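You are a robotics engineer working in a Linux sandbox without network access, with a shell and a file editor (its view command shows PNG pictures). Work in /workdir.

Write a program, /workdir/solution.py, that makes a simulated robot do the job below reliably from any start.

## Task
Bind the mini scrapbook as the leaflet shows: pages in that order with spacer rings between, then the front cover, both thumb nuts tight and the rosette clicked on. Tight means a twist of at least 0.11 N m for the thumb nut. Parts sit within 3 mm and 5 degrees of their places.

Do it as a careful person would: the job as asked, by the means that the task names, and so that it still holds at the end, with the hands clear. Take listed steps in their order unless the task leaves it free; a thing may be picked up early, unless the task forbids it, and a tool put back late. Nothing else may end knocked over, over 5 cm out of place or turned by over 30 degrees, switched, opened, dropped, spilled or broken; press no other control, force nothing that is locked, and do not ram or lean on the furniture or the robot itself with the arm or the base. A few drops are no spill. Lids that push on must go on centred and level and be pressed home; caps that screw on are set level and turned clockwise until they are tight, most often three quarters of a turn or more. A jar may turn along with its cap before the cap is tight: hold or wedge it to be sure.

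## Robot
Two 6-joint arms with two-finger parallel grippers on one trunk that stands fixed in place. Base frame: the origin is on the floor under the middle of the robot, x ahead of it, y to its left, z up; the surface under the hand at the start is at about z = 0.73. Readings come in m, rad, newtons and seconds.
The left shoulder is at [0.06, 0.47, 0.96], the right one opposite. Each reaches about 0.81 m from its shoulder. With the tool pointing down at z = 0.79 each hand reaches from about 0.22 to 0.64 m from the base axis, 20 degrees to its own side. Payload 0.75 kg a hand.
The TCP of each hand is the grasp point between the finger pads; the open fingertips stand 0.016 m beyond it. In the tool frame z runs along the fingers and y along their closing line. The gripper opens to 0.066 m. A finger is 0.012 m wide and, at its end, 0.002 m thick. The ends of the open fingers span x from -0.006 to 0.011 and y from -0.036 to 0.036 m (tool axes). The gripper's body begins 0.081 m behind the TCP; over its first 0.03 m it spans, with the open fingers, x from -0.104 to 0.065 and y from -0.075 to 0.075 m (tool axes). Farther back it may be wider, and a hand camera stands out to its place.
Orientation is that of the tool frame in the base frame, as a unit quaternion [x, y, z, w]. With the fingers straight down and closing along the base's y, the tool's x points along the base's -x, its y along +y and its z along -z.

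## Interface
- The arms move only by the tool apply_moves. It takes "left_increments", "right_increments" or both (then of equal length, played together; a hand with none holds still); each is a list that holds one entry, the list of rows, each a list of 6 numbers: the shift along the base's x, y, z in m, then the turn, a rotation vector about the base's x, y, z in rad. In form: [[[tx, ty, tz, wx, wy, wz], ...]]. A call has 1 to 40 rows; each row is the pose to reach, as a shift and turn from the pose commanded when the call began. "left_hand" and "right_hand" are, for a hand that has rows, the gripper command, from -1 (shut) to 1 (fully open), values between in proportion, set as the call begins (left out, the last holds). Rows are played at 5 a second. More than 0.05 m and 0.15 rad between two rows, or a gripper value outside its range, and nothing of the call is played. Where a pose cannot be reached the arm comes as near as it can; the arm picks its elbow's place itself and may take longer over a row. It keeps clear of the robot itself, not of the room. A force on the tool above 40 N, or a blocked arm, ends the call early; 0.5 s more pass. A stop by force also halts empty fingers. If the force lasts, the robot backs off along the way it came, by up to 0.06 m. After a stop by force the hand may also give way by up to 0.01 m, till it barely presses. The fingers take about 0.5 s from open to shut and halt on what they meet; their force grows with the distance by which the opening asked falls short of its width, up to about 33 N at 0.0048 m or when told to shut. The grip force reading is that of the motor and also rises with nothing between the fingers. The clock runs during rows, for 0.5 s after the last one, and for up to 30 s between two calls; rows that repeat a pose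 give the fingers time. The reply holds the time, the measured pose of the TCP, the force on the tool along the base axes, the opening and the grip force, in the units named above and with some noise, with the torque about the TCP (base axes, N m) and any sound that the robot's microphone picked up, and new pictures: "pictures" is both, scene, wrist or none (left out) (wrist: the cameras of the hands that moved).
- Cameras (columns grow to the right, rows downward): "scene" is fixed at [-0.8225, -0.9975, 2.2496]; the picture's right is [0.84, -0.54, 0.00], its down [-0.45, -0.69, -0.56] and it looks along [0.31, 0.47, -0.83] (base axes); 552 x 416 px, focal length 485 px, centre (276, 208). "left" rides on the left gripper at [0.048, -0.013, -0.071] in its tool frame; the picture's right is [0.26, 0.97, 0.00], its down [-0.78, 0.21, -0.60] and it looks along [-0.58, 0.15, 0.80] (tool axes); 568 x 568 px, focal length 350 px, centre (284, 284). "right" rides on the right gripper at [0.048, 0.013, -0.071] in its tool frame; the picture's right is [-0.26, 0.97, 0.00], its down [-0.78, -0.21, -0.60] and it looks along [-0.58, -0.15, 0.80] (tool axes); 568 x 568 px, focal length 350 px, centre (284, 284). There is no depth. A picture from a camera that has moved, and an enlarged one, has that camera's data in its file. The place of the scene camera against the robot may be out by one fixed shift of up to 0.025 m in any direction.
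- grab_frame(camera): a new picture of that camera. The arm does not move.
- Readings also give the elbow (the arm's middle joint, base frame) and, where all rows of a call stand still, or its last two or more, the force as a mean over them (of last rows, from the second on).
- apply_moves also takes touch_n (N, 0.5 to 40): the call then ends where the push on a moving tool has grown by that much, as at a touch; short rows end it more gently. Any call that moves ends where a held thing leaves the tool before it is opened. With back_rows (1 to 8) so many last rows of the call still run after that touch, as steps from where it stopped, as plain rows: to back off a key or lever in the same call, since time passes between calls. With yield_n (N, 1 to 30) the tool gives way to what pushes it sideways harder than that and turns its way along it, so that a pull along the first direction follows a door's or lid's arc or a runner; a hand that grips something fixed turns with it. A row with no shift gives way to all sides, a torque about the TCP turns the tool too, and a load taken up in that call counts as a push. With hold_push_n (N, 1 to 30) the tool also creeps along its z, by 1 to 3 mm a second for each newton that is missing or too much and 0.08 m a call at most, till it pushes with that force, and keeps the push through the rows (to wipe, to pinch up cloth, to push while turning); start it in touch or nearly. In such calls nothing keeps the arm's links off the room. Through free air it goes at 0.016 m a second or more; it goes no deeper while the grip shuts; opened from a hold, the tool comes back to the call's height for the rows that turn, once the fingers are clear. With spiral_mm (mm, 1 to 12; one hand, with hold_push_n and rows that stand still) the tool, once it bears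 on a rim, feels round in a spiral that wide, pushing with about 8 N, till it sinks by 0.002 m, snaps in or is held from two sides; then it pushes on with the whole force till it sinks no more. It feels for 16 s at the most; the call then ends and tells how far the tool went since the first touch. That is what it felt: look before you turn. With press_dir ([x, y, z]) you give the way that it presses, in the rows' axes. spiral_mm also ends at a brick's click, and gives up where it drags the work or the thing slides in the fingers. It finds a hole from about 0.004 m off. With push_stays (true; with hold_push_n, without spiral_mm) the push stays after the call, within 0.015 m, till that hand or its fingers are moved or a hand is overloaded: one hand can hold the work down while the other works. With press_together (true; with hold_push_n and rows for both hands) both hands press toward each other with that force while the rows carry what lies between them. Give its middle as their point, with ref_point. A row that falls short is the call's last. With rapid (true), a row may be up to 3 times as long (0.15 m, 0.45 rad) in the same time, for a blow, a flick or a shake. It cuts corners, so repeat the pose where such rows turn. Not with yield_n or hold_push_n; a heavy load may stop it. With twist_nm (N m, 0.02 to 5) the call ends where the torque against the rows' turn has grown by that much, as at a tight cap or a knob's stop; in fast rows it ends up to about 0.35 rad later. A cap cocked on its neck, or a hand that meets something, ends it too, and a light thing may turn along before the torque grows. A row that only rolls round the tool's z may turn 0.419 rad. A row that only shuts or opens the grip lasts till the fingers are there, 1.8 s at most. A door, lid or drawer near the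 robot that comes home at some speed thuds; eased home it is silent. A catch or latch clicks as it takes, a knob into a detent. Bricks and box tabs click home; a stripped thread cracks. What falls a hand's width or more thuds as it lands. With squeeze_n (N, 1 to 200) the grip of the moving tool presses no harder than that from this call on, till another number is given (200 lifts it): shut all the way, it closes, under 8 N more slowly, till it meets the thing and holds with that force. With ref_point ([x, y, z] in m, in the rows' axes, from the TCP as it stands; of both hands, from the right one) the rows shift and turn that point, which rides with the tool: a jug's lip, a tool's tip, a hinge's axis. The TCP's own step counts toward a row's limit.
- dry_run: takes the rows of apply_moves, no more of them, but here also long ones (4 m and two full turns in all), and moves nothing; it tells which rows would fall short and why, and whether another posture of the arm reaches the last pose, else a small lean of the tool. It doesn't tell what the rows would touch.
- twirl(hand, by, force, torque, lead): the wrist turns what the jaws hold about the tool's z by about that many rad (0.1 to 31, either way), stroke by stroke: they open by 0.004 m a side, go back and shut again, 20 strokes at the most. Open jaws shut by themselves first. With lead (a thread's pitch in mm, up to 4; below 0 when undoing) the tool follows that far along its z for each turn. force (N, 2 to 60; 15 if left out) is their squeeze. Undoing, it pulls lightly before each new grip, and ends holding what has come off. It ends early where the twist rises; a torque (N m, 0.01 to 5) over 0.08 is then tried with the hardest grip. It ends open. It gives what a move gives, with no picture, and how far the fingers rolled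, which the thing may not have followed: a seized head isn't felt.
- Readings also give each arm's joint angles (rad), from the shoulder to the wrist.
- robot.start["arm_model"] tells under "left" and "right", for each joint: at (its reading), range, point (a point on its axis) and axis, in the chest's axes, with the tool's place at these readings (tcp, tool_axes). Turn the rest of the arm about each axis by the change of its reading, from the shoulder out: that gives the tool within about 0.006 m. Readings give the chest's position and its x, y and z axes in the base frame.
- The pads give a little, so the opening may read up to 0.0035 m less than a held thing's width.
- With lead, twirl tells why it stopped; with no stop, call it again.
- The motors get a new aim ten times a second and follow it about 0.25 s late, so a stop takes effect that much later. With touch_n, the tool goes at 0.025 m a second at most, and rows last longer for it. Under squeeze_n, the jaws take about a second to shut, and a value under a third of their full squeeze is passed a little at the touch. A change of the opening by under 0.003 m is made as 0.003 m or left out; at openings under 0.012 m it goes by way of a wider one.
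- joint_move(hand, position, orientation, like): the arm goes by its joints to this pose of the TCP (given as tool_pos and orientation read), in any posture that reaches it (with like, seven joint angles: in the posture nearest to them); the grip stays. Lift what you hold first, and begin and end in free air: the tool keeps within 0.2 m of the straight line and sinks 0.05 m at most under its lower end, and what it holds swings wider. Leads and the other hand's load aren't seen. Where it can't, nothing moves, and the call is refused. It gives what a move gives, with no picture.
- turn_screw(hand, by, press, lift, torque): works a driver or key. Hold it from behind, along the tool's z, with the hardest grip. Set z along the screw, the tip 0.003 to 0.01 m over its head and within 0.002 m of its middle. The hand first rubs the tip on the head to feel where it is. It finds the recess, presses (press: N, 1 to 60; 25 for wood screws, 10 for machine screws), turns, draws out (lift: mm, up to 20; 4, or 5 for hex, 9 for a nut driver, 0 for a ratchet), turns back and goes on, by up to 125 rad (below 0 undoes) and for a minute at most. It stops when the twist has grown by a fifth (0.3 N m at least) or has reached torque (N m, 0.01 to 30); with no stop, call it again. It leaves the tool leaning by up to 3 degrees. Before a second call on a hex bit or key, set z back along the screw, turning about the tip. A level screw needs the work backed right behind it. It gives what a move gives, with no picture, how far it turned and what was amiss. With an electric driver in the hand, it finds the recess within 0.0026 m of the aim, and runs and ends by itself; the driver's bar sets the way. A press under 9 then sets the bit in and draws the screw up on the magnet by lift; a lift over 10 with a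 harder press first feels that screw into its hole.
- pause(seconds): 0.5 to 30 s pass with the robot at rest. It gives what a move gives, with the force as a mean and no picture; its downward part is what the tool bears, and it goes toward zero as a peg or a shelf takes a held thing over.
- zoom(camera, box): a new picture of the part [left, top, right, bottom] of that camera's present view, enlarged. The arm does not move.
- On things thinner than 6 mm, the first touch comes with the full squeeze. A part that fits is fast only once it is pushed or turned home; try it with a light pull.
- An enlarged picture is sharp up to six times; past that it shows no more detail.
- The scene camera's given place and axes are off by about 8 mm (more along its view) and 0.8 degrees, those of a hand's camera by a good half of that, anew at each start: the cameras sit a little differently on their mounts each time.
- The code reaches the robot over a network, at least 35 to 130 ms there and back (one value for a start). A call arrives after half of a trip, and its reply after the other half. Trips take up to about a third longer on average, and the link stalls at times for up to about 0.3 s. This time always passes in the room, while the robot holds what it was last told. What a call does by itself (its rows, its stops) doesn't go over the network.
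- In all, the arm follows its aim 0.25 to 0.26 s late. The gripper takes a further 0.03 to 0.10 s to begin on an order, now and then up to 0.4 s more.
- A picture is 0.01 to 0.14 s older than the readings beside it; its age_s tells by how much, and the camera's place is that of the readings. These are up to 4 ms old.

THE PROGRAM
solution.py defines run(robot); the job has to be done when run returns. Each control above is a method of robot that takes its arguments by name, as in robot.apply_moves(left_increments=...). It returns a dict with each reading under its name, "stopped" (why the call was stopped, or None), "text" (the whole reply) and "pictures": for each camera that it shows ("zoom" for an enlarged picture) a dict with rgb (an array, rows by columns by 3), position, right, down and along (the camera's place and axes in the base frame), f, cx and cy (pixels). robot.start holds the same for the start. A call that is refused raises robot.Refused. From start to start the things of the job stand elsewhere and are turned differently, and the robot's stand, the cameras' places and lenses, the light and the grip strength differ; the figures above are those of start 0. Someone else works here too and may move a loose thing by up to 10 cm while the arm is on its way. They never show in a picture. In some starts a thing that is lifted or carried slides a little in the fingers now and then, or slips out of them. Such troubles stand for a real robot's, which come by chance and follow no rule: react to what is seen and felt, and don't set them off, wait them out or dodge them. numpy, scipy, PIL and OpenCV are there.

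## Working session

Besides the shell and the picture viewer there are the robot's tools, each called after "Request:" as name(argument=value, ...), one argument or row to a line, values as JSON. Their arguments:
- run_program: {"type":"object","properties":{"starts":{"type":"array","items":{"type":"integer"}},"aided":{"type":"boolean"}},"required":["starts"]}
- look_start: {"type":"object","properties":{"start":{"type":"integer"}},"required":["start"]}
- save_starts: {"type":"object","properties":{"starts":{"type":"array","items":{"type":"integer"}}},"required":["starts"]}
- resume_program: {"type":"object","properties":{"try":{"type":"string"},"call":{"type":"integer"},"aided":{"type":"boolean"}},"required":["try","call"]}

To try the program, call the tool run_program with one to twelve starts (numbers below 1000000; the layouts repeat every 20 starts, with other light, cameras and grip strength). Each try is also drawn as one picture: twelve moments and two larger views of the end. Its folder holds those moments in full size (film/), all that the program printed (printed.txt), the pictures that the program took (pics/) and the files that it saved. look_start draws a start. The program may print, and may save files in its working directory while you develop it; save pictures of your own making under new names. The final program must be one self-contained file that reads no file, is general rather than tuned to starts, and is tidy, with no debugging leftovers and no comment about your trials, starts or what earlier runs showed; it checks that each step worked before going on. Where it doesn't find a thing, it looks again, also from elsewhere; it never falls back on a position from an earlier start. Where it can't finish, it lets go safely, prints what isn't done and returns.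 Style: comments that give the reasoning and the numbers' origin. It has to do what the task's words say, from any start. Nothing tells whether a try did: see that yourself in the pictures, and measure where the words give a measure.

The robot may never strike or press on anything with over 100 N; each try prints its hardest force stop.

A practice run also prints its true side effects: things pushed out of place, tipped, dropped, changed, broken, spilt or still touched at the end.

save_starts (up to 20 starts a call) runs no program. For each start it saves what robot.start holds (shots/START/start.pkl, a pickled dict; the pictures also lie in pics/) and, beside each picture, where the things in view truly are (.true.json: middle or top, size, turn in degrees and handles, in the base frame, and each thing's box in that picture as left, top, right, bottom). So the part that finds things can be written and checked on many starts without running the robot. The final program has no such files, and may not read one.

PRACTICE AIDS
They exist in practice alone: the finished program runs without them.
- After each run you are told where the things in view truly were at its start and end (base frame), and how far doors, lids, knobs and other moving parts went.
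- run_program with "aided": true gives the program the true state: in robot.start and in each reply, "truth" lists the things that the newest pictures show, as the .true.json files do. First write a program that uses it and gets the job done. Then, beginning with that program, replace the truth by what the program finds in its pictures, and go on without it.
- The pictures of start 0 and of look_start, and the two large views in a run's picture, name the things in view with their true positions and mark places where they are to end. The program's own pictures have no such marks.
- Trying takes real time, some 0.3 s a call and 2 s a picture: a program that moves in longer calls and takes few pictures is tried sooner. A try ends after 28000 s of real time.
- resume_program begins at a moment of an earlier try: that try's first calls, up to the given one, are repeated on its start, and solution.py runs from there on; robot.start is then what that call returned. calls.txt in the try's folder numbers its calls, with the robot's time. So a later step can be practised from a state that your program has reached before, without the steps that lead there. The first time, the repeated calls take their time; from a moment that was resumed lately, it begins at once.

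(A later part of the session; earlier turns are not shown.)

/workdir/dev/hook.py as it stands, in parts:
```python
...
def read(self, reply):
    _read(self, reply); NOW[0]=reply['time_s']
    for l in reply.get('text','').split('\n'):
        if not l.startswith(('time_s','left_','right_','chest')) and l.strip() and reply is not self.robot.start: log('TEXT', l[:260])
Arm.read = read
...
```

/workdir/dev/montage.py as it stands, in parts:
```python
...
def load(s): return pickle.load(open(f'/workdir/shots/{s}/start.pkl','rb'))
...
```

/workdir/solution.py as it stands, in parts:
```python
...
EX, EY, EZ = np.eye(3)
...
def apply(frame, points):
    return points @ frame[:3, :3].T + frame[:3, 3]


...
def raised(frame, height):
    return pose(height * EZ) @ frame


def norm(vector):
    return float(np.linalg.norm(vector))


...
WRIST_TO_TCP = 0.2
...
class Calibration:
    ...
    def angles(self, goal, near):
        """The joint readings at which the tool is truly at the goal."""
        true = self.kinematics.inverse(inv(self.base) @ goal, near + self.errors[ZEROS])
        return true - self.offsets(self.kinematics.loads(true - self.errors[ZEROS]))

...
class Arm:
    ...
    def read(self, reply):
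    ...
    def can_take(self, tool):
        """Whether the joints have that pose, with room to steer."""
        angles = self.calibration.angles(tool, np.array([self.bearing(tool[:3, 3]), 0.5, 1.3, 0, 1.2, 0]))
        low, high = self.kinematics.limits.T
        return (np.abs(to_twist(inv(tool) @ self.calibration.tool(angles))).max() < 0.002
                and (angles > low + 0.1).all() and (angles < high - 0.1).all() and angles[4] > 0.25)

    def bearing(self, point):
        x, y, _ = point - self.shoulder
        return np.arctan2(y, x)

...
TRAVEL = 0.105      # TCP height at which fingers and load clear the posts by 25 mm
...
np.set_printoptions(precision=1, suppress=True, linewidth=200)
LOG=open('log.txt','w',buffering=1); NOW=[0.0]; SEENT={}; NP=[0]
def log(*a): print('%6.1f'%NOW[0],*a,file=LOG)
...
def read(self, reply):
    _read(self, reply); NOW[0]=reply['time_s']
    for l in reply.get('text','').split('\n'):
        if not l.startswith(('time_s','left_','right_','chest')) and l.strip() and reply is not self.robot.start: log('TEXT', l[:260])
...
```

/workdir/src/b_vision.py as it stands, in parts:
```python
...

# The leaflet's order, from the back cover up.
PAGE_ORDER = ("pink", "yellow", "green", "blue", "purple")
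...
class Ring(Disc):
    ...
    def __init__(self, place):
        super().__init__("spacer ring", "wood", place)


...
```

View /workdir/runs/024_start0/film.png

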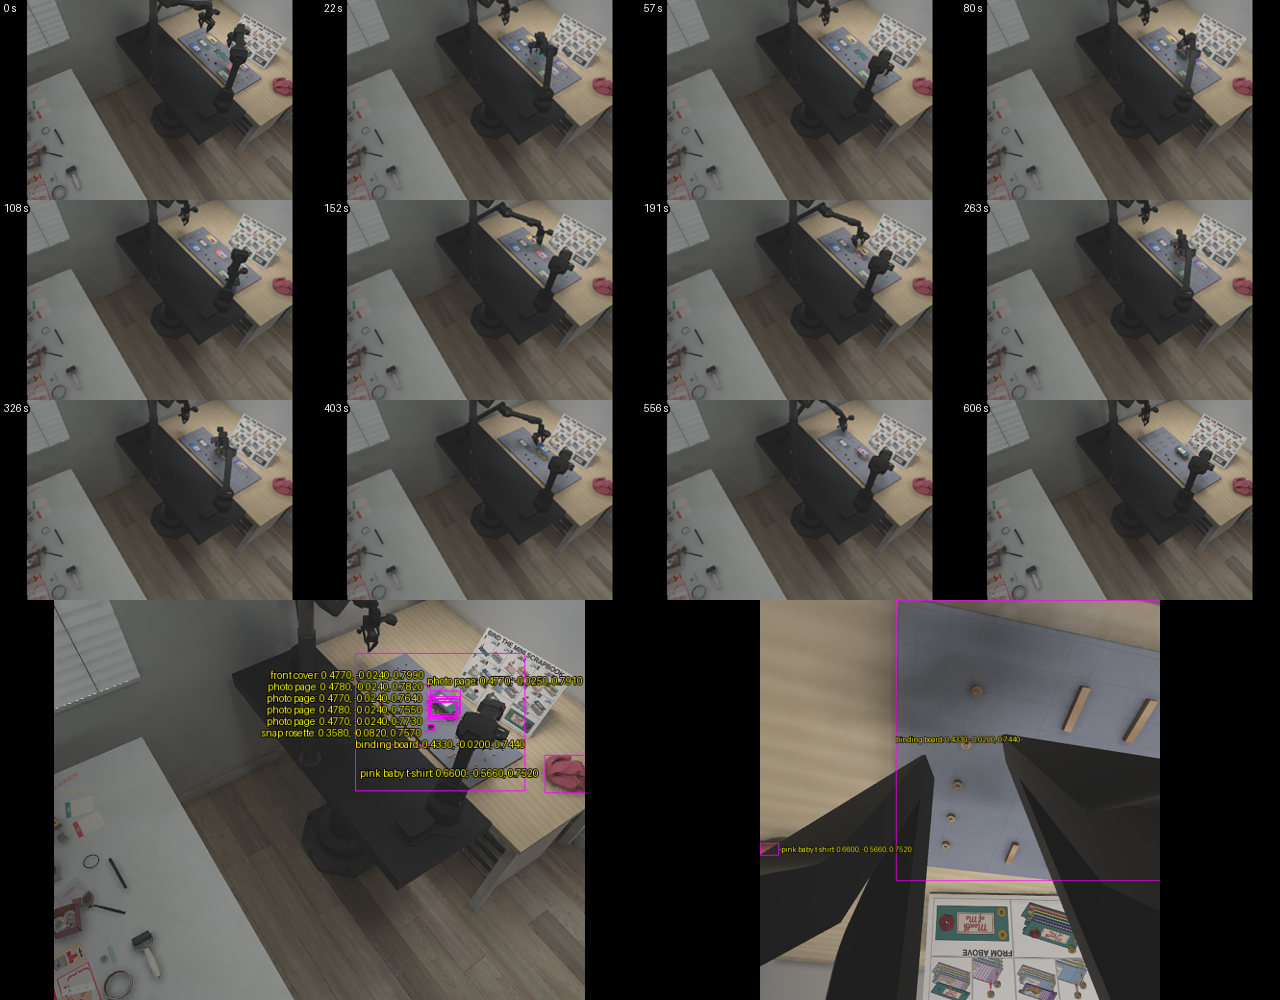

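```bash
cd /workdir; sed -i "s/if not l.startswith(('time_s','left_','right_','chest')) and l.strip()/if not l.startswith(('time_s','left_','right_','chest')) and 'joints allow' not in l and l.strip()/" dev/hook.py
cat > dev/brief.sh <<'E'
#!/bin/sh
grep -v -e ' desc ' -e PIC -e 'joints allow' -e ' sink ' -e 'look sup' -e '> plan' -e '> pick' -e '> release' -e '> lower' -e '> seated' -e 'TRUTH' "$1" | cut -c1-150
E
chmod +x dev/brief.sh; dev/brief.sh runs/024_start0/log.txt | awk '{printf "%s | ", $0} /< seated/{print ""}' | sed 's/  */ /g; s/spacer ring/ring/g; s/back cover/back/g; s/> thread [a-z]* |//g' | cut -c1-700
```

```text
 54.7 > stack pink page | 54.7 plan right lean 24 at [ 0. -200. 7.] yaw 0 | 60.8 r see pink page 1.00 [ 0.4 0.1 -0.5] 0.1 | 69.2 width 0.0 -> 57.2 force 18.2 | 70.6  73.0 r see pink page 0.91 [-0.6 -0.6 -0.2] 0.6 | 73.0 r see back 0.00 [-0. 0. -0.] 0.0 | 81.2 r see pink page 0.87 [ 0. -0. 0.] 0.3 | 81.2 r see back 0.86 [ 0.1 -0.7 -0. ] 0.0 | 81.2 r in [-0.4 -0.2 -5.7] 0.0 [-8. -6.7 2.3] | 81.2 < thread True | 93.3 width 66.0 -> 66.0 force 0.1 | 96.7 r see pink page 0.92 [ 0.4 0.1 -1. ] 0.1 | 96.7 r see back 0.94 [ 0.3 -1. -0.3] 0.1 | 96.7 < seated True | 
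 96.7 > stack ring | 96.7 plan right lean 21 at [-100. -320. 6.] yaw -18 | 101.8 r see ring 0.97 [-0.2 0.2 0.2] 0.2 | 108.3 width 0.0 -> 12.8 force 33.3 | 109.7  113.5 r see ring 0.94 [-1. 0.1 0.2] 0.1 | 113.5 r see back 0.96 [-0.2 -0.4 -0.1] 0.0 | 123.3 r see ring 0.92 [-0.1 0. 0. ] 1.0 | 123.3 r see back 0.85 [-0.3 -0.4 -0.1] 0.0 | 123.3 r in [-0.6 -0.9 -6. ] 0.0 [-1.2 -0.1 3.7] | 123.3 < thread True | 128.4 width 27.0 -> 27.2 force 0.0 | 131.0 r see ring 0.90 [-0.2 -0.3 -0.3] 0.2 | 131.0 r see back 0.96 [-0.1 -0.5 -0.4] 0.1 | 131.0 < seated True | 
 131.0 > stack ring | 131.0 plan left lean 16 at [-100. 320. 6.] yaw -60 | 136.5 l see ring 0.99 [-0.2 0.4 0.1] 0.1 | 143.0 width 0.0 -> 13.2 force 32.7 | 144.4  147.4 l see ring 0.88 [-0. -0.2 0.3] 0.1 | 147.4 l see back 0.93 [-0.2 -0.4 0.2] 0.0 | 158.1 l see ring 1.00 [-0.2 -0. 0.2] 0.5 | 158.1 l see back 0.82 [-0.1 -0.6 0. ] 0.1 | 158.1 l in [-0.1 0.7 -5.2] 0.0 [ 2.4 -2.8 3. ] | 158.1 < thread True | 163.9 width 27.0 -> 27.2 force 0.0 | 166.7 l see ring 0.83 [-1.2 0.4 0.2] 0.2 | 166.7 l see back 0.85 [ 0.2 -0.3 -0.1] 0.0 | 166.7 < seated True | 
 166.7 > stack yellow page | 166.7 plan left lean 17 at [100. 190. 7.] yaw 0 | 169.8 l see yellow page 1.00 [ 0.2 -0. -0.6] 0.1 | 177.0 width 0.0 -> 57.6 force 19.8 | 178.4  181.0 l see yellow page 0.90 [ 0.2 -0.2 0.2] 0.3 | 181.0 l see back 0.97 [-0.2 0.3 0.2] 0.1 | 191.6 l see yellow page 0.84 [-0. -0.1 -0. ] 0.8 | 191.6 l see back 0.89 [-0.3 0.5 0.3] 0.1 | 191.6 l in [ 0. 0.4 -6.3] 0.0 [-1.3 1.4 2.4] | 191.6 < thread True | 200.7 width 66.0 -> 66.0 force 0.0 | 203.5 l see yellow page 0.91 [-0.6 -0.3 -1.1] 0.1 | 203.5 l see back 0.91 [-0.5 -0. -0.1] 0.0 | 203.5 < seated True | 
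 203.5 > stack ring | 203.5 plan left lean 15 at [-50. 320. 6.] yaw -28 | 206.9 l see ring 0.97 [0.2 0. 0.1] 0.1 | 212.8 width 0.0 -> 13.2 force 33.4 | 214.2  217.3 l see ring 0.82 [ 0.2 -0.1 0.4] 0.1 | 217.3 l see back 0.93 [-0.2 0.1 0. ] 0.0 | 227.2 l see ring 0.86 [-0.4 -0.1 0.4] 0.4 | 227.2 l see back 0.78 [-0. 0.2 0. ] 0.0 | 227.2 l in [-0.2 0.1 -4.6] 0.0 [ 2.9 -3.1 3.4] | 227.2 < thread True | 231.2 width 27.0 -> 27.2 force 0.1 | 233.9 l see ring 0.81 [ 0.3 -0.2 -0.1] 0.2 | 233.9 l see back 0.96 [-0.5 0.1 -0. ] 0.0 | 233.9 < seated True | 
 233.9 > stack ring | 233.9 plan right lean 21 at [ -50. -320. 6.] yaw -7 | 239.3 r see ring 0.95 [-0.3 -0. 0.2] 0.1 | 245.1 width 0.0 -> 13.6 force 33.3 | 246.5  250.1 r see ring 0.95 [0.2 0.1 0. ] 0.4 | 250.1 r see back 0.92 [-0.3 0.4 -0. ] 0.0 | 259.0 r see ring 0.89 [-0.1 0. 0.1] 0.4 | 259.0 r see back 0.20 [-0.2 0.7 0. ] 0.0 | 259.0 r in [-0.7 -0.4 -5.5] 0.0 [1.1 2.2 4. ] | 259.0 < thread True | 263.3 width 27.0 -> 26.4 force 0.1 | 266.0 r see ring 0.93 [-0.2 0.3 0. ] 0.1 | 266.0 r see back 1.00 [-0.2 0.4 -0.2] 0.0 | 266.0 < seated True | 
 266.0 > stack green page | 266.0 plan right lean 25 at [-100. -200. 7.] yaw 0 | 268.9 r see green page 1.00 [ 0. -0.6 -0.3] 0.2 | 275.9 width 0.0 -> 57.2 force 19.3 | 277.3  280.1 r see green page 0.95 [ 0.2 -0.1 -0.2] 0.1 | 280.1 r see back 0.00 [-0. -0. 0.] 0.0 | 291.4 r see green page 0.98 [-0. -0. 0.] 1.0 | 291.4 r see back 0.88 [-0.5 0.6 0.2] 0.1 | 291.4 r in [ 0.6 -0.4 -3.6] 0.0 [0.3 0.4 3. ] | 291.4 < thread True | 300.2 width 66.0 -> 66.0 force 0.0 | 303.4 r see green page 0.95 [-0.1 0.3 -1.3] 0.2 | 303.4 r see back 0.96 [-0.2 -0.5 -0.2] 0.1 | 303.4 < seated True | 
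 303.4 > stack ring | 303.4 plan right lean 21 at [ 0. -320. 6.] yaw -9 | 308.1 r see ring 0.97 [-0.5 0.3 0.4] 0.1 | 314.6 width 0.0 -> 13.6 force 33.0 | 316.0  319.6 r see ring 0.90 [-0.1 0.1 -0.1] 0.3 | 319.6 r see back 0.96 [-0.2 0. -0.1] 0.1 | 328.6 r see ring 0.95 [-0. 0. 0.] 0.8 | 328.6 r see back 0.87 [-0.2 0.2 0. ] 0.1 | 328.6 r in [ 0.3 0.6 -0.8] 0.0 [-0.2 -1.6 6.5] | 330.4 r see ring 0.90 [ 0.1 -0. -0. ] 0.2 | 330.4 r see back 0.92 [-0.2 0.1 -0.1] 0.0 | 339.1 r see ring 0.95 [-0.9 -0. 0.1] 8.2 | 339.1 r see back 0.71 [-0.2 0.7 0.2] 0.1 | 339.1 r in [-0.9 -0.6 -6.5] 0.0 [-1.8 -1.1 3.1] | 339.1 < thread True | 342.8 width 27.0 -> 27.2 force 0.1 | 345.4 r see ring 0.93 [-0.9 0.5 -0.1]
 345.4 > stack ring | 345.4 plan left lean 15 at [ 0. 320. 6.] yaw -24 | 350.2 l see ring 0.98 [ 0.2 -0. 0.5] 0.1 | 357.5 width 0.0 -> 12.8 force 32.6 | 358.9  361.8 l see ring 1.00 [-0.1 -0.1 -1.1] 0.5 | 361.8 l see back 0.89 [-0.2 0.2 0. ] 0.0 | 372.2 l see ring 0.89 [-0.2 -0.1 0.2] 0.7 | 372.2 l see back 0.85 [-0. 0.1 -0. ] 0.0 | 372.2 l in [ 0.6 -1. -0.1] 0.0 [ 1.1 -0.4 4.9] | 373.9 l see ring 1.00 [ 0.1 0. -0.1] 0.5 | 373.9 l see back 0.94 [-0.6 0.3 0.1] 0.0 | 381.5 l see ring 0.87 [-0.3 -0.1 0.3] 0.2 | 381.5 l see back 0.84 [0.2 0.2 0.1] 0.0 | 381.5 l in [-0.5 0.2 -4.4] 0.0 [ 1.6 -1.4 3.3] | 381.5 < thread True | 384.7 width 27.0 -> 27.2 force 0.0 | 387.3 l see ring 0.91 [-1.1 -0.4 0.3
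 387.3 > stack blue page | 387.3 plan left lean 17 at [-100. 190. 7.] yaw 0 | 390.1 l see blue page 0.96 [ 0.3 0.3 -0.2] 0.1 | 396.8 width 0.0 -> 57.6 force 19.5 | 398.2  401.0 l see blue page 0.92 [ 0.8 -0.2 0.1] 0.1 | 401.0 l see back 0.94 [0.2 0.5 0.2] 0.1 | 408.7 l see blue page 0.93 [0. 0. 0.] 0.5 | 408.7 l see back 0.96 [-0.3 0.5 0.2] 0.0 | 408.7 l in [ 0.5 -0.4 -5. ] 0.0 [ 2.8 -1.7 2.6] | 408.7 < thread True | 415.2 width 66.0 -> 66.0 force 0.0 | 418.0 l see blue page 0.86 [ 0.2 -0.1 -0.8] 0.1 | 418.0 l see back 0.97 [-0.3 0.3 0.1] 0.1 | 418.0 < seated True | 
 418.0 > stack ring | 418.0 plan left lean 15 at [ 50. 320. 6.] yaw -22 | 421.6 l see ring 0.97 [-0.1 -0.1 0.6] 0.0 | 428.4 width 0.0 -> 12.8 force 33.3 | 429.8  432.6 l see ring 0.88 [ 0.2 -0.2 -0.2] 0.2 | 432.6 l see back 0.89 [-0.5 0.3 0.1] 0.0 | 444.8 l see ring 1.00 [-0.1 -0. 0.1] 0.5 | 444.8 l see back 0.86 [-0.3 0.3 0.2] 0.0 | 444.8 l in [-0.2 0.2 -6.3] 0.0 [0.9 0.2 2.8] | 444.8 < thread True | 446.2 width 27.0 -> 27.2 force 0.0 | 448.8 l see ring 0.88 [-0.5 -0.2 0.2] 0.2 | 448.8 l see back 0.87 [-0. 0.1 -0.1] 0.1 | 448.8 < seated True | 
 448.8 > stack ring | 448.8 plan right lean 21 at [ 50. -320. 6.] yaw 17 | 453.7 r see ring 0.97 [-0. 0.1 0. ] 0.2 | 461.1 width 0.0 -> 12.8 force 33.0 | 462.6  465.9 r see ring 0.95 [-1.1 0.1 -1.3] 0.3 | 465.9 r see back 0.98 [-0.7 0.5 -0.2] 0.0 | 476.3 r see ring 0.80 [ 0. -0. -0.] 1.4 | 476.3 r see back 0.68 [-0.4 0.4 -0. ] 0.0 | 476.3 r in [-0.6 -0.3 -8.1] 0.0 [-2.4 -3.5 2.3] | 476.3 < thread True | 478.6 width 27.0 -> 27.2 force 0.2 | 480.4 r see ring 0.93 [-0.5 0.5 -0.3] 0.0 | 480.4 r see back 0.99 [-0.6 0.4 -0.4] 0.1 | 480.4 < seated True | 
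 480.4 > stack purple page | 480.4 plan right lean 24 at [ 100. -200. 7.] yaw 0 | 483.2 r see purple page 1.00 [ 0.3 0.1 -0.5] 0.2 | 491.3 width 0.0 -> 57.2 force 18.8 | 492.7  495.3 r see purple page 0.98 [0.1 1.1 0. ] 0.4 | 495.3 r see back 0.00 [-0. -0. 0.] 0.0 | 503.4 r see purple page 0.94 [0. 0.2 0. ] 0.6 | 503.4 r see back 0.89 [-0.6 0.4 -0. ] 0.0 | 503.4 r in [-0.7 -0.2 -6. ] 0.0 [ 0.1 -0.5 3.9] | 503.4 < thread True | 508.0 width 66.0 -> 66.0 force 0.1 | 511.0 r see purple page 0.95 [ 0.4 -0.4 -1.1] 0.2 | 511.0 r see back 0.93 [-0.3 0.1 -0.3] 0.1 | 511.0 < seated True | 
 511.0 > stack ring | 511.0 plan right lean 21 at [ 100. -320. 6.] yaw 15 | 514.8 r see ring 0.99 [-0.1 0.4 0.2] 0.3 | 522.1 width 0.0 -> 12.8 force 33.3 | 523.5  526.9 r see ring 0.94 [-0. 0.1 0.1] 0.8 | 526.9 r see back 1.00 [-0.5 0.4 -0.2] 0.0 | 538.2 r see ring 0.94 [-0. 0. 0.1] 1.4 | 538.2 r see back 0.54 [0. 1. 0.] 0.0 | 538.2 r in [-0.6 -0.8 -3.6] 0.0 [3.1 2.4 2.9] | 538.2 < thread True | 541.0 width 27.0 -> 27.2 force 0.0 | 543.6 r see ring 0.93 [-1. 0.3 -0.3] 0.2 | 543.6 r see back 0.98 [-0.5 0. -0.1] 0.0 | 543.6 < seated True | 
 543.6 > stack ring | 543.6 plan left lean 15 at [100. 320. 6.] yaw -20 | 548.8 l see ring 0.99 [ 0.3 -0.2 0.4] 0.1 | 555.6 width 0.0 -> 12.8 force 32.7 | 557.0  559.8 l see ring 0.94 [-0. -0.2 -0.1] 0.1 | 559.8 l see back 0.87 [-0.7 0.2 0.1] 0.0 | 568.7 l see ring 1.00 [-0.3 -0.1 0.3] 0.3 | 568.7 l see back 0.83 [-0.5 0.1 0.2] 0.1 | 568.7 l in [-1. 0.8 -4.3] 0.0 [1. 0.7 3.7] | 568.7 < thread True | 571.1 width 27.0 -> 27.2 force 0.0 | 573.7 l see ring 0.86 [-0.2 0.5 -0.2] 0.1 | 573.7 l see back 0.93 [-0.6 0.1 0.1] 0.0 | 573.7 < seated True | 
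 573.7 > stack front cover | 573.7 plan left lean 17 at [ 0. 190. 7.] yaw 0 | 576.7 l see front cover 0.93 [ 0.3 -0.1 -0.4] 0.1 | 583.6 width 0.0 -> 57.6 force 19.2 | 585.0  587.4 l see front cover 0.90 [ 0.4 -0.1 0.4] 0.3 | 587.4 l see back 0.89 [-0.1 0.7 0.1] 0.0 | 596.4 l see front cover 0.86 [ 0. -0.1 -0. ] 0.5 | 596.4 l see back 0.92 [-0.4 0.5 0.3] 0.1 | 596.4 l in [-0.7 -0.4 -5.4] 0.0 [ 1.3 -0.3 3.1] | 596.4 < thread True | 599.8 width 66.0 -> 66.0 force 0.0 | 602.4 l see front cover 0.85 [-0.3 -0.8 -1.6] 0.0 | 602.4 l see back 0.98 [-0.4 0.3 0. ] 0.0 | 602.4 < seated True | 
```

```bash
cd /workdir; dev/brief.sh runs/024_start1/log.txt | awk '{printf "%s | ", $0} /< seated/{print ""}' | sed 's/  */ /g; s/spacer ring/ring/g; s/back cover/back/g; s/> thread [a-z]* |//g; s/| *[0-9]*\.[0-9] /|/g' | cut -c1-600
```

```text
 55.8 > stack pink page |plan right lean 6 at [ 0. -200. 7.] yaw 0 |r see pink page 1.00 [ 0. 0.3 -0.3] 0.1 |width 0.0 -> 57.1 force 19.4 | 74.0 r see pink page 0.88 [ 0.4 0. -0.1] 0.4 |r see back 0.00 [ 0. 0. -0.] 0.0 |r see pink page 0.98 [-0. 0.3 -0. ] 0.4 |r see back 0.83 [0. 0.2 0. ] 0.0 |r in [-0.7 -0.2 -4.7] 0.0 [1.8 2.7 3.7] |< thread True |width 66.0 -> 66.0 force 0.0 |r see pink page 0.94 [ 0.1 -0.9 -0.8] 0.3 |r see back 0.95 [-0.9 -0.5 -0.2] 0.0 |< seated True | 
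 97.2 > stack ring |plan right lean 9 at [-100. -320. 6.] yaw 92 |r see ring 0.98 [0.3 0.2 0.4] 0.1 |width 0.0 -> 13.9 force 24.7 | 112.4 r see ring 0.74 [-0.1 -0.1 -0.4] 0.3 |r see back 0.88 [-0.6 -0.1 -0.2] 0.0 |r see ring 0.93 [-0.1 0.2 0.2] 0.7 |r see back 0.81 [-0.2 -0.4 -0.1] 0.0 |r in [-0.7 -0.1 -6.9] 0.0 [3.1 2.3 4.7] |< thread True |width 27.0 -> 27.1 force 0.0 |r see ring 0.92 [-0.5 0.6 -0. ] 0.3 |r see back 0.91 [-0.8 -0.2 -0.2] 0.1 |< seated True | 
 129.7 > stack ring |plan left lean 10 at [-100. 320. 6.] yaw -87 |l see ring 0.98 [-0.1 0.1 0.2] 0.2 |width 0.0 -> 13.9 force 24.9 | 146.4 l see ring 0.86 [-0.6 0. -0.2] 0.2 |l see back 0.88 [-0.5 -0.6 0.2] 0.1 |l see ring 1.00 [ 0. 0. -0.] 0.3 |l see back 0.28 [-0.5 -0.3 -0. ] 0.0 |l in [-0.4 0.9 -4.5] 0.0 [-3.5 4.5 2.9] |< thread True |width 27.0 -> 27.1 force 0.0 |l see ring 0.93 [ 0.3 0.1 -0.4] 0.2 |l see back 0.86 [ 0.3 -0.7 0.1] 0.0 |< seated True | 
 165.7 > stack yellow page |plan left lean 17 at [100. 190. 7.] yaw 0 |l see yellow page 0.99 [ 0.1 -0.2 -0.4] 0.2 |width 0.0 -> 57.4 force 18.3 | 179.7 l see yellow page 0.86 [-0. -0.3 -0.2] 0.6 |l see back 0.94 [-0.4 -0.6 0.1] 0.0 |l see yellow page 0.84 [-0. -0.2 -0.1] 0.3 |l see back 0.71 [-0.3 -0.5 0.1] 0.0 |l in [-0.8 0.5 -5.1] 0.0 [ 1.6 -0.2 2.5] |< thread True |width 66.0 -> 66.0 force 0.1 |l see yellow page 0.87 [ 0.1 -0.3 -0.8] 0.3 |l see back 0.96 [-0.6 0.1 -0.1] 0.1 |< seated True | 
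 201.9 > stack ring |plan left lean 10 at [-50. 320. 6.] yaw -38 |l see ring 0.99 [-0.3 0. 0.5] 0.0 |width 0.0 -> 13.9 force 25.1 | 216.8 l see ring 0.75 [ 1.2 0.1 -0.9] 0.5 |l see back 0.88 [-0.3 -0.1 0.2] 0.1 |l see ring 0.75 [-0. -0. 0.] 0.5 |l see back 0.50 [-0.9 -0.2 -0. ] 0.0 |l in [-0.1 -0. -5.1] 0.0 [ 1.8 -3. 3.1] |< thread True |width 27.0 -> 27.1 force 0.1 |l see ring 0.91 [-0.9 0.2 0.2] 0.2 |l see back 0.88 [-0.7 -0.2 0.1] 0.0 |< seated True | 
 234.0 > stack ring |plan right lean 9 at [ -50. -320. 6.] yaw 3 |r see ring 0.99 [0.7 0.2 0.9] 0.1 |width 0.0 -> 13.9 force 24.9 | 249.3 r see ring 0.68 [-0.6 -0. -0.9] 0.6 |r see back 0.91 [-0.8 0.5 -0.1] 0.0 |r see ring 0.93 [-0.2 0.2 0.3] 0.5 |r see back 0.79 [-0.5 0.1 0.1] 0.0 |r in [-0.5 -0.6 -4.9] 0.0 [1.1 1.5 3.6] |< thread True |width 27.0 -> 27.1 force 0.0 |r see ring 0.88 [-0.5 0. 0.1] 0.3 |r see back 0.91 [-1. 0.4 -0.3] 0.1 |< seated True | 
 266.9 > stack green page |plan right lean 6 at [-100. -200. 7.] yaw 0 |r see green page 1.00 [ 0.2 0.4 -0.2] 0.1 |width 0.0 -> 57.1 force 18.1 | 280.7 r see green page 0.92 [ 0.3 0.6 -0.2] 0.6 |r see back 0.00 [0. 0. 0.] 0.0 |r see green page 0.92 [-0. 0.3 0. ] 0.8 |r see back 0.87 [-0.3 0.3 0. ] 0.0 |r in [-0.7 0.1 -6.7] 0.0 [2.6 2.7 3.4] |< thread True |width 66.0 -> 66.0 force 0.1 |r see green page 0.92 [-0.2 -0.2 -0.4] 0.3 |r see back 0.94 [-1. 0.6 -0. ] 0.0 |< seated True | 
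 302.4 > stack ring |plan right lean 9 at [ 0. -320. 6.] yaw 15 |r see ring 0.99 [-0.1 0.2 0.2] 0.2 |width 0.0 -> 13.2 force 25.2 | 318.1 r see ring 0.74 [ 0. -0. -0.3] 0.2 |r see back 0.87 [-0.4 0.3 -0.2] 0.1 |r see ring 0.86 [-0.1 0.3 0.3] 0.8 |r see back 0.69 [-0.5 -0.2 0.1] 0.1 |r in [-0.4 0.2 -6.1] 0.0 [0.2 0.7 3.5] |< thread True |width 27.0 -> 27.1 force 0.1 |r see ring 0.91 [-0.3 0.4 0.2] 0.1 |r see back 0.89 [-1. 0.1 -0.3] 0.1 |< seated True | 
 332.2 > stack ring |plan left lean 10 at [ 0. 320. 6.] yaw -34 |l see ring 0.99 [ 0.1 -0.3 0.5] 0.0 |width 0.0 -> 13.5 force 25.2 | 348.1 l see ring 0.73 [ 0.6 0.1 -0.8] 0.1 |l see back 0.98 [-0.6 -0.1 -0.1] 0.0 |l see ring 0.81 [ 0. -0. 0.] 0.4 |l see back 0.25 [-0.5 -0.8 0. ] 0.0 |l in [-0.4 -0.5 -4.3] 0.0 [ 2.4 -3.5 4.1] |< thread True |width 27.0 -> 27.1 force 0.0 |l see ring 0.86 [-0.3 -0.4 0.3] 0.1 |l see back 0.85 [-0.1 -0.3 0.1] 0.0 |< seated True | 
 365.2 > stack blue page |plan left lean 17 at [-100. 190. 7.] yaw 0 |l see blue page 0.99 [-0.1 -0.2 -0.2] 0.1 |width 0.0 -> 57.4 force 18.8 | 378.0 l see blue page 0.93 [ 0.1 0.3 -0.1] 0.1 |l see back 0.97 [-0.3 0.1 0.1] 0.0 |l see blue page 0.90 [-0. -0.2 -0.2] 0.6 |l see back 0.92 [-0.4 -0. 0.2] 0.0 |l in [-0.8 -0.1 -5.3] 0.0 [ 3.6 -3.4 4.2] |< thread True |width 66.0 -> 66.0 force 0.1 |l see blue page 0.85 [ 0.4 0.1 -1. ] 0.1 |l see back 0.91 [-0.1 0. -0.1] 0.0 |< seated True | 
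 397.5 > stack ring |plan left lean 10 at [ 50. 320. 6.] yaw -30 |l see ring 1.00 [-0. -0.1 -0.2] 0.2 |width 0.0 -> 13.2 force 24.7 | 412.0 l see ring 0.75 [-0.3 0. -0.3] 0.4 |l see back 0.93 [-0.3 -0.1 -0.1] 0.0 |l see ring 0.75 [-0.3 -0.1 0.4] 0.3 |l see back 0.01 [0.1 0.1 0. ] 0.0 |l in [-0.7 0.2 -4.5] 0.0 [ 3.1 -3.3 4.6] |< thread True |width 27.0 -> 27.1 force 0.2 |l see ring 0.88 [-0.8 -0.6 0.4] 0.1 |l see back 0.87 [-0.1 -0.1 0.1] 0.0 |< seated True | 
 431.6 > stack ring |plan right lean 9 at [ 50. -320. 6.] yaw 13 |r see ring 0.99 [-0. -0.1 0. ] 0.2 |width 0.0 -> 13.2 force 25.0 | 447.9 r see ring 0.68 [ 0.1 -0.1 -0.2] 0.1 |r see back 0.87 [-0.5 0.1 -0.2] 0.1 |r see ring 0.86 [-0.2 0.1 0.3] 0.6 |r see back 0.85 [-0. -0.2 -0.1] 0.1 |r in [-0.4 -0.7 -4.8] 0.0 [2.3 3.1 3.4] |< thread True |width 27.0 -> 27.1 force 0.1 |r see ring 0.91 [-0.5 0.4 0.2] 0.1 |r see back 0.91 [-0.8 0.4 -0.3] 0.2 |< seated True | 
 463.1 > stack purple page |plan right lean 6 at [ 100. -200. 7.] yaw 0 |r see purple page 1.00 [-0.1 0.3 -0.2] 0.1 |width 0.0 -> 57.1 force 17.5 | 476.9 r see purple page 0.95 [ 0.3 -0.2 -0.2] 0.4 |r see back 0.00 [ 0. 0. -0.] 0.0 |r see purple page 0.92 [-0. 0.3 -0. ] 0.8 |r see back 0.93 [0.1 0. 0. ] 0.0 |r in [-0.7 -0.2 -5.8] 0.0 [2.6 2.3 3.8] |< thread True |width 66.0 -> 66.0 force 0.0 |r see purple page 0.91 [-0.3 0.1 -0.6] 0.1 |r see back 0.96 [-0.8 0.2 -0. ] 0.0 |< seated True | 
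 495.8 > stack ring |plan right lean 9 at [ 100. -320. 6.] yaw 11 |r see ring 0.99 [-0.1 -0. 0.2] 0.1 |width 0.0 -> 13.9 force 24.9 | 512.4 r see ring 0.55 [ 0.4 -0.1 -0.5] 0.4 |r see back 0.88 [-0.6 0.1 -0.2] 0.1 |r see ring 0.41 [ 1.9 -0. -4. ] 4.6 |r see back 0.80 [-0. 0.3 0.2] 0.0 |r in [-0.3 -0.4 -5.1] 0.0 [2.1 2.2 3.9] |< thread True |width 27.0 -> 26.4 force 0.0 |r see ring 0.89 [-0.7 0.1 -0.7] 0.2 |r see back 0.88 [-0.8 0. -0.3] 0.2 |< seated True | 
 526.7 > stack ring |plan left lean 10 at [100. 320. 6.] yaw -27 |l see ring 1.00 [-0.1 -0.1 0.2] 0.2 |width 0.0 -> 13.2 force 25.4 | 542.9 l see ring 0.56 [ 1.2 0. -1.4] 0.7 |l see back 0.88 [-0.9 -0.4 -0. ] 0.0 |l see ring 0.50 [ 0.4 -0. -1. ] 8.3 |l see back 0.00 [-0. 0. 0.] 0.0 |l in [-0.6 0.3 -7.9] 0.0 [ 1.9 -1.3 3.2] |< thread True |width 27.0 -> 27.1 force 0.0 |l see ring 0.86 [-0.4 0.3 -0.1] 0.1 |l see back 0.88 [-0.9 -0.2 0.1] 0.0 |< seated True | 
 557.0 > stack front cover |plan left lean 17 at [ 0. 190. 7.] yaw 0 |l see front cover 0.94 [-0.2 -0.6 -0.5] 0.2 |width 0.0 -> 57.4 force 18.2 | 570.7 l see front cover 0.88 [ 0.3 -0.6 0.1] 0.1 |l see back 0.98 [-0.5 -0.2 -0.1] 0.0 |l see front cover 0.87 [ 0. -0. -0.] 0.4 |l see back 0.88 [-0.8 -0.2 0.1] 0.0 |l in [-0.7 -0.1 -5.6] 0.0 [-1.4 4. 3.4] |< thread True |width 66.0 -> 66.0 force 0.1 |l see front cover 0.89 [ 0.1 -0.3 -1.4] 0.2 |l see back 0.95 [-0.3 0. 0. ] 0.0 |< seated True | 
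```

```bash
cd /workdir; cat dev/off.py; cat > dev/t17.py <<'E'
import sys,os
src=open('/workdir/solution.py').read().replace("LOG=open('log.txt','w',buffering=1)","LOG=sys.stdout")
exec(src)
job=pickle.load(open('/workdir/runs/024_start6/job.pkl','rb'))
np.set_printoptions(precision=3)
part=job.sheets[1]
for arm in job.arms:
    print(arm.side, arm.shoulder, arm.kinematics.limits.T, arm.calibration.errors)
    for lean in np.arange(0.3,1.0,0.05):
        grip=part.grip(arm.sign,lean)
        tools=[e@grip for e in (part.place,part.seat)]
        d=[norm(apply(raised(t,h),-WRIST_TO_TCP*EZ)-arm.shoulder) for t in tools for h in (0,TRAVEL-t[2,3])]
        A=[arm.calibration.angles(t,np.array([arm.bearing(t[:3, 3]), 0.5, 1.3, 0, 1.2, 0])) for t in tools]
        print('%.0f'%np.degrees(lean),np.array(d),'%.3f'%(0.565+0.04*lean),[arm.can_take(t) for t in tools],*A)
E
python3 dev/t17.py
```

```text
import pickle,numpy as np,sys,time,types,glob
_g={}; exec(''.join(open(f).read() for f in sorted(glob.glob('/workdir/src/[a-d]_*.py'))),_g); globals().update({k:v for k,v in _g.items() if not k.startswith('__')})
np.set_printoptions(precision=1, suppress=True, linewidth=220)
def V(p):
    v=View(dict(rgb=p['rgb'],f=p['f'],cx=p['c'][0]+.5,cy=p['c'][1]+.5),p['grey']); mount=inv(p['tool'])@p['cam']; margin=1.5*MM
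    for side in (-1, 1):
        corners = np.array([(x + (margin if x > 0 else -margin), side * (p['width'] / 2 + y + (margin if y else -margin)), z + margin * (z > 0)) for x, y, z in FINGER])
        v.hide(apply(inv(mount), corners))
    return v
def draw(v,cam,thing,place,others=(),col=(0,255,0),im=None):
    im=v.rgb[...,::-1].copy() if im is None else im; old=thing.place; thing.place=place
    for q in v.project(apply(inv(cam),visible_edges([thing],cam[:3,3],others)['at'])):
        if abs(q).max()<9999: cv2.circle(im,tuple(np.round(q*16).astype(int)),16,col,-1,cv2.LINE_AA,4)
    thing.place=old; return im
def tw(a,b): return to_twist(inv(a)@b)*np.r_[[1e3]*3,[57.3]*3]
right [-0.424 -0.4    0.212] [[-3.054 -1.815  0.035 -3.054 -1.833 -3.054]
 [ 3.054  1.222  3.107  3.054  2.199  3.054]] [ 0.136  0.001  0.     0.012 -0.009  0.098 -0.     0.     0.001 -0.001  0.037 -0.045 -0.     0.001 -0.    -0.    -0.002 -0.011  0.003  0.007  0.002]
17 [0.771 0.775 0.599 0.604] 0.577 [np.False_, np.False_] [ 0.829  2.444  0.199 -2.644  3.388  2.789] [ 0.671  1.214  0.504  0.234  1.256 -1.07 ]
20 [0.763 0.768 0.592 0.598] 0.579 [np.False_, np.False_] [ 0.82   2.204  0.199 -2.839  3.712  2.561] [ 0.657  1.163  0.617  0.288  1.173 -1.118]
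23 [0.756 0.76  0.586 0.591] 0.581 [np.False_, np.False_] [0.807 1.94  0.199 0.106 1.432 5.489] [ 0.643  1.126  0.702  0.346  1.105 -1.17 ]
26 [0.749 0.752 0.581 0.585] 0.583 [np.False_, np.True_] [0.801 1.787 0.199 0.257 1.966 5.534] [ 0.63   1.098  0.773  0.409  1.048 -1.227]
29 [0.742 0.745 0.575 0.579] 0.585 [np.False_, np.True_] [0.792 1.744 0.199 0.267 1.774 5.499] [ 0.616  1.076  0.834  0.477  0.999 -1.289]
32 [0.736 0.738 0.57  0.573] 0.587 [np.False_, np.True_] [0.782 1.723 0.198 0.306 1.724 5.494] [ 0.602  1.058  0.887  0.549  0.958 -1.356]
34 [0.729 0.731 0.565 0.568] 0.589 [np.False_, np.True_] [0.773 1.736 0.198 0.344 1.695 5.493] [ 0.589  1.045  0.933  0.625  0.924 -1.428]
37 [0.723 0.725 0.56  0.562] 0.591 [np.False_, np.True_] [0.764 1.496 0.566 0.381 1.423 5.387] [ 0.575  1.036  0.974  0.705  0.897 -1.504]
40 [0.718 0.718 0.556 0.557] 0.593 [np.False_, np.True_] [0.756 1.584 0.198 0.398 1.217 5.332] [ 0.562  1.03   1.01   0.788  0.877 -1.584]
43 [0.712 0.712 0.552 0.552] 0.595 [np.False_, np.True_] [0.747 1.073 1.345 2.416 0.527 3.05 ] [ 0.549  1.027  1.042  0.873  0.864 -1.665]
46 [0.708 0.706 0.549 0.548] 0.597 [np.False_, np.True_] [ 0.732  1.74   0.199  0.544  1.848 -0.642] [ 0.536  1.027  1.069  0.958  0.858 -1.747]
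49 [0.703 0.701 0.546 0.544] 0.599 [np.False_, np.True_] [ 0.727  1.679  0.198  0.558  1.512 -0.808] [ 0.524  1.029  1.093  1.043  0.858 -1.828]
52 [0.699 0.696 0.543 0.54 ] 0.601 [np.False_, np.True_] [ 0.72   1.663  0.198  0.604  1.363 -0.889] [ 0.512  1.035  1.113  1.125  0.865 -1.907]
54 [0.695 0.691 0.541 0.536] 0.603 [np.False_, np.True_] [ 0.713  1.659  0.198  0.657  1.263 -0.953] [ 0.501  1.042  1.13   1.205  0.878 -1.982]
left [-0.416  0.542  0.21 ] [[-3.054 -1.815  0.035 -3.054 -1.833 -3.054]
 [ 3.054  1.222  3.107  3.054  2.199  3.054]] [-0.009 -0.005  0.002  0.032  0.035 -0.036  0.001 -0.001  0.    -0.001  0.025  0.004 -0.002 -0.004 -0.001  0.001 -0.001 -0.002  0.008  0.004 -0.003]
17 [0.571 0.577 0.636 0.642] 0.577 [np.True_, np.False_] [ 0.448  1.035  0.88   0.267  1.082 -1.212] [ 0.767  1.391  0.2    0.177  1.521 -0.754]
20 [0.566 0.572 0.629 0.634] 0.579 [np.True_, np.False_] [ 0.432  1.02   0.921  0.326  1.048 -1.262] [ 0.756  1.45   0.5    0.205  1.475 -0.765]
23 [0.562 0.568 0.622 0.627] 0.581 [np.True_, np.False_] [ 0.416  1.008  0.958  0.388  1.019 -1.316] [ 0.744  1.345  0.249  0.262  1.276 -0.829]
26 [0.558 0.563 0.615 0.62 ] 0.583 [np.True_, np.False_] [ 0.399  0.999  0.991  0.453  0.994 -1.372] [ 0.733  1.5    0.2    0.294  1.352 -0.812]
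29 [0.555 0.559 0.609 0.613] 0.585 [np.True_, np.False_] [ 0.383  0.992  1.021  0.519  0.975 -1.431] [ 0.721  1.561  0.2    0.335  1.362 -0.815]
32 [0.552 0.555 0.603 0.606] 0.587 [np.True_, np.False_] [ 0.367  0.988  1.047  0.587  0.96  -1.492] [ 0.709  1.301  0.394  0.424  1.079 -0.962]
34 [0.549 0.551 0.597 0.6  ] 0.589 [np.True_, np.False_] [ 0.351  0.987  1.07   0.656  0.95  -1.554] [ 0.697  1.24   0.537  0.498  0.987 -1.041]
37 [0.546 0.548 0.591 0.593] 0.591 [np.True_, np.False_] [ 0.336  0.988  1.091  0.724  0.946 -1.617] [ 0.685  1.204  0.631  0.576  0.922 -1.119]
40 [0.544 0.545 0.586 0.587] 0.593 [np.True_, np.False_] [ 0.321  0.991  1.109  0.793  0.946 -1.679] [ 0.674  1.179  0.703  0.659  0.872 -1.201]
43 [0.542 0.542 0.582 0.582] 0.595 [np.True_, np.False_] [ 0.306  0.996  1.124  0.86   0.951 -1.74 ] [ 0.663  1.162  0.762  0.746  0.834 -1.286]
46 [0.54  0.539 0.577 0.576] 0.597 [np.True_, np.False_] [ 0.292  1.004  1.136  0.926  0.96  -1.8  ] [ 0.652  1.151  0.812  0.838  0.805 -1.375]
49 [0.539 0.536 0.573 0.571] 0.599 [np.True_, np.False_] [ 0.278  1.013  1.146  0.99   0.974 -1.857] [ 0.641  1.144  0.854  0.931  0.786 -1.466]
52 [0.538 0.534 0.57  0.567] 0.601 [np.True_, np.False_] [ 0.265  1.025  1.153  1.051  0.991 -1.911] [ 0.631  1.141  0.889  1.026  0.776 -1.558]
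54 [0.537 0.532 0.567 0.563] 0.603 [np.True_, np.False_] [ 0.252  1.038  1.157  1.109  1.012 -1.963] [ 0.621  1.142  0.918  1.12   0.773 -1.648]
```

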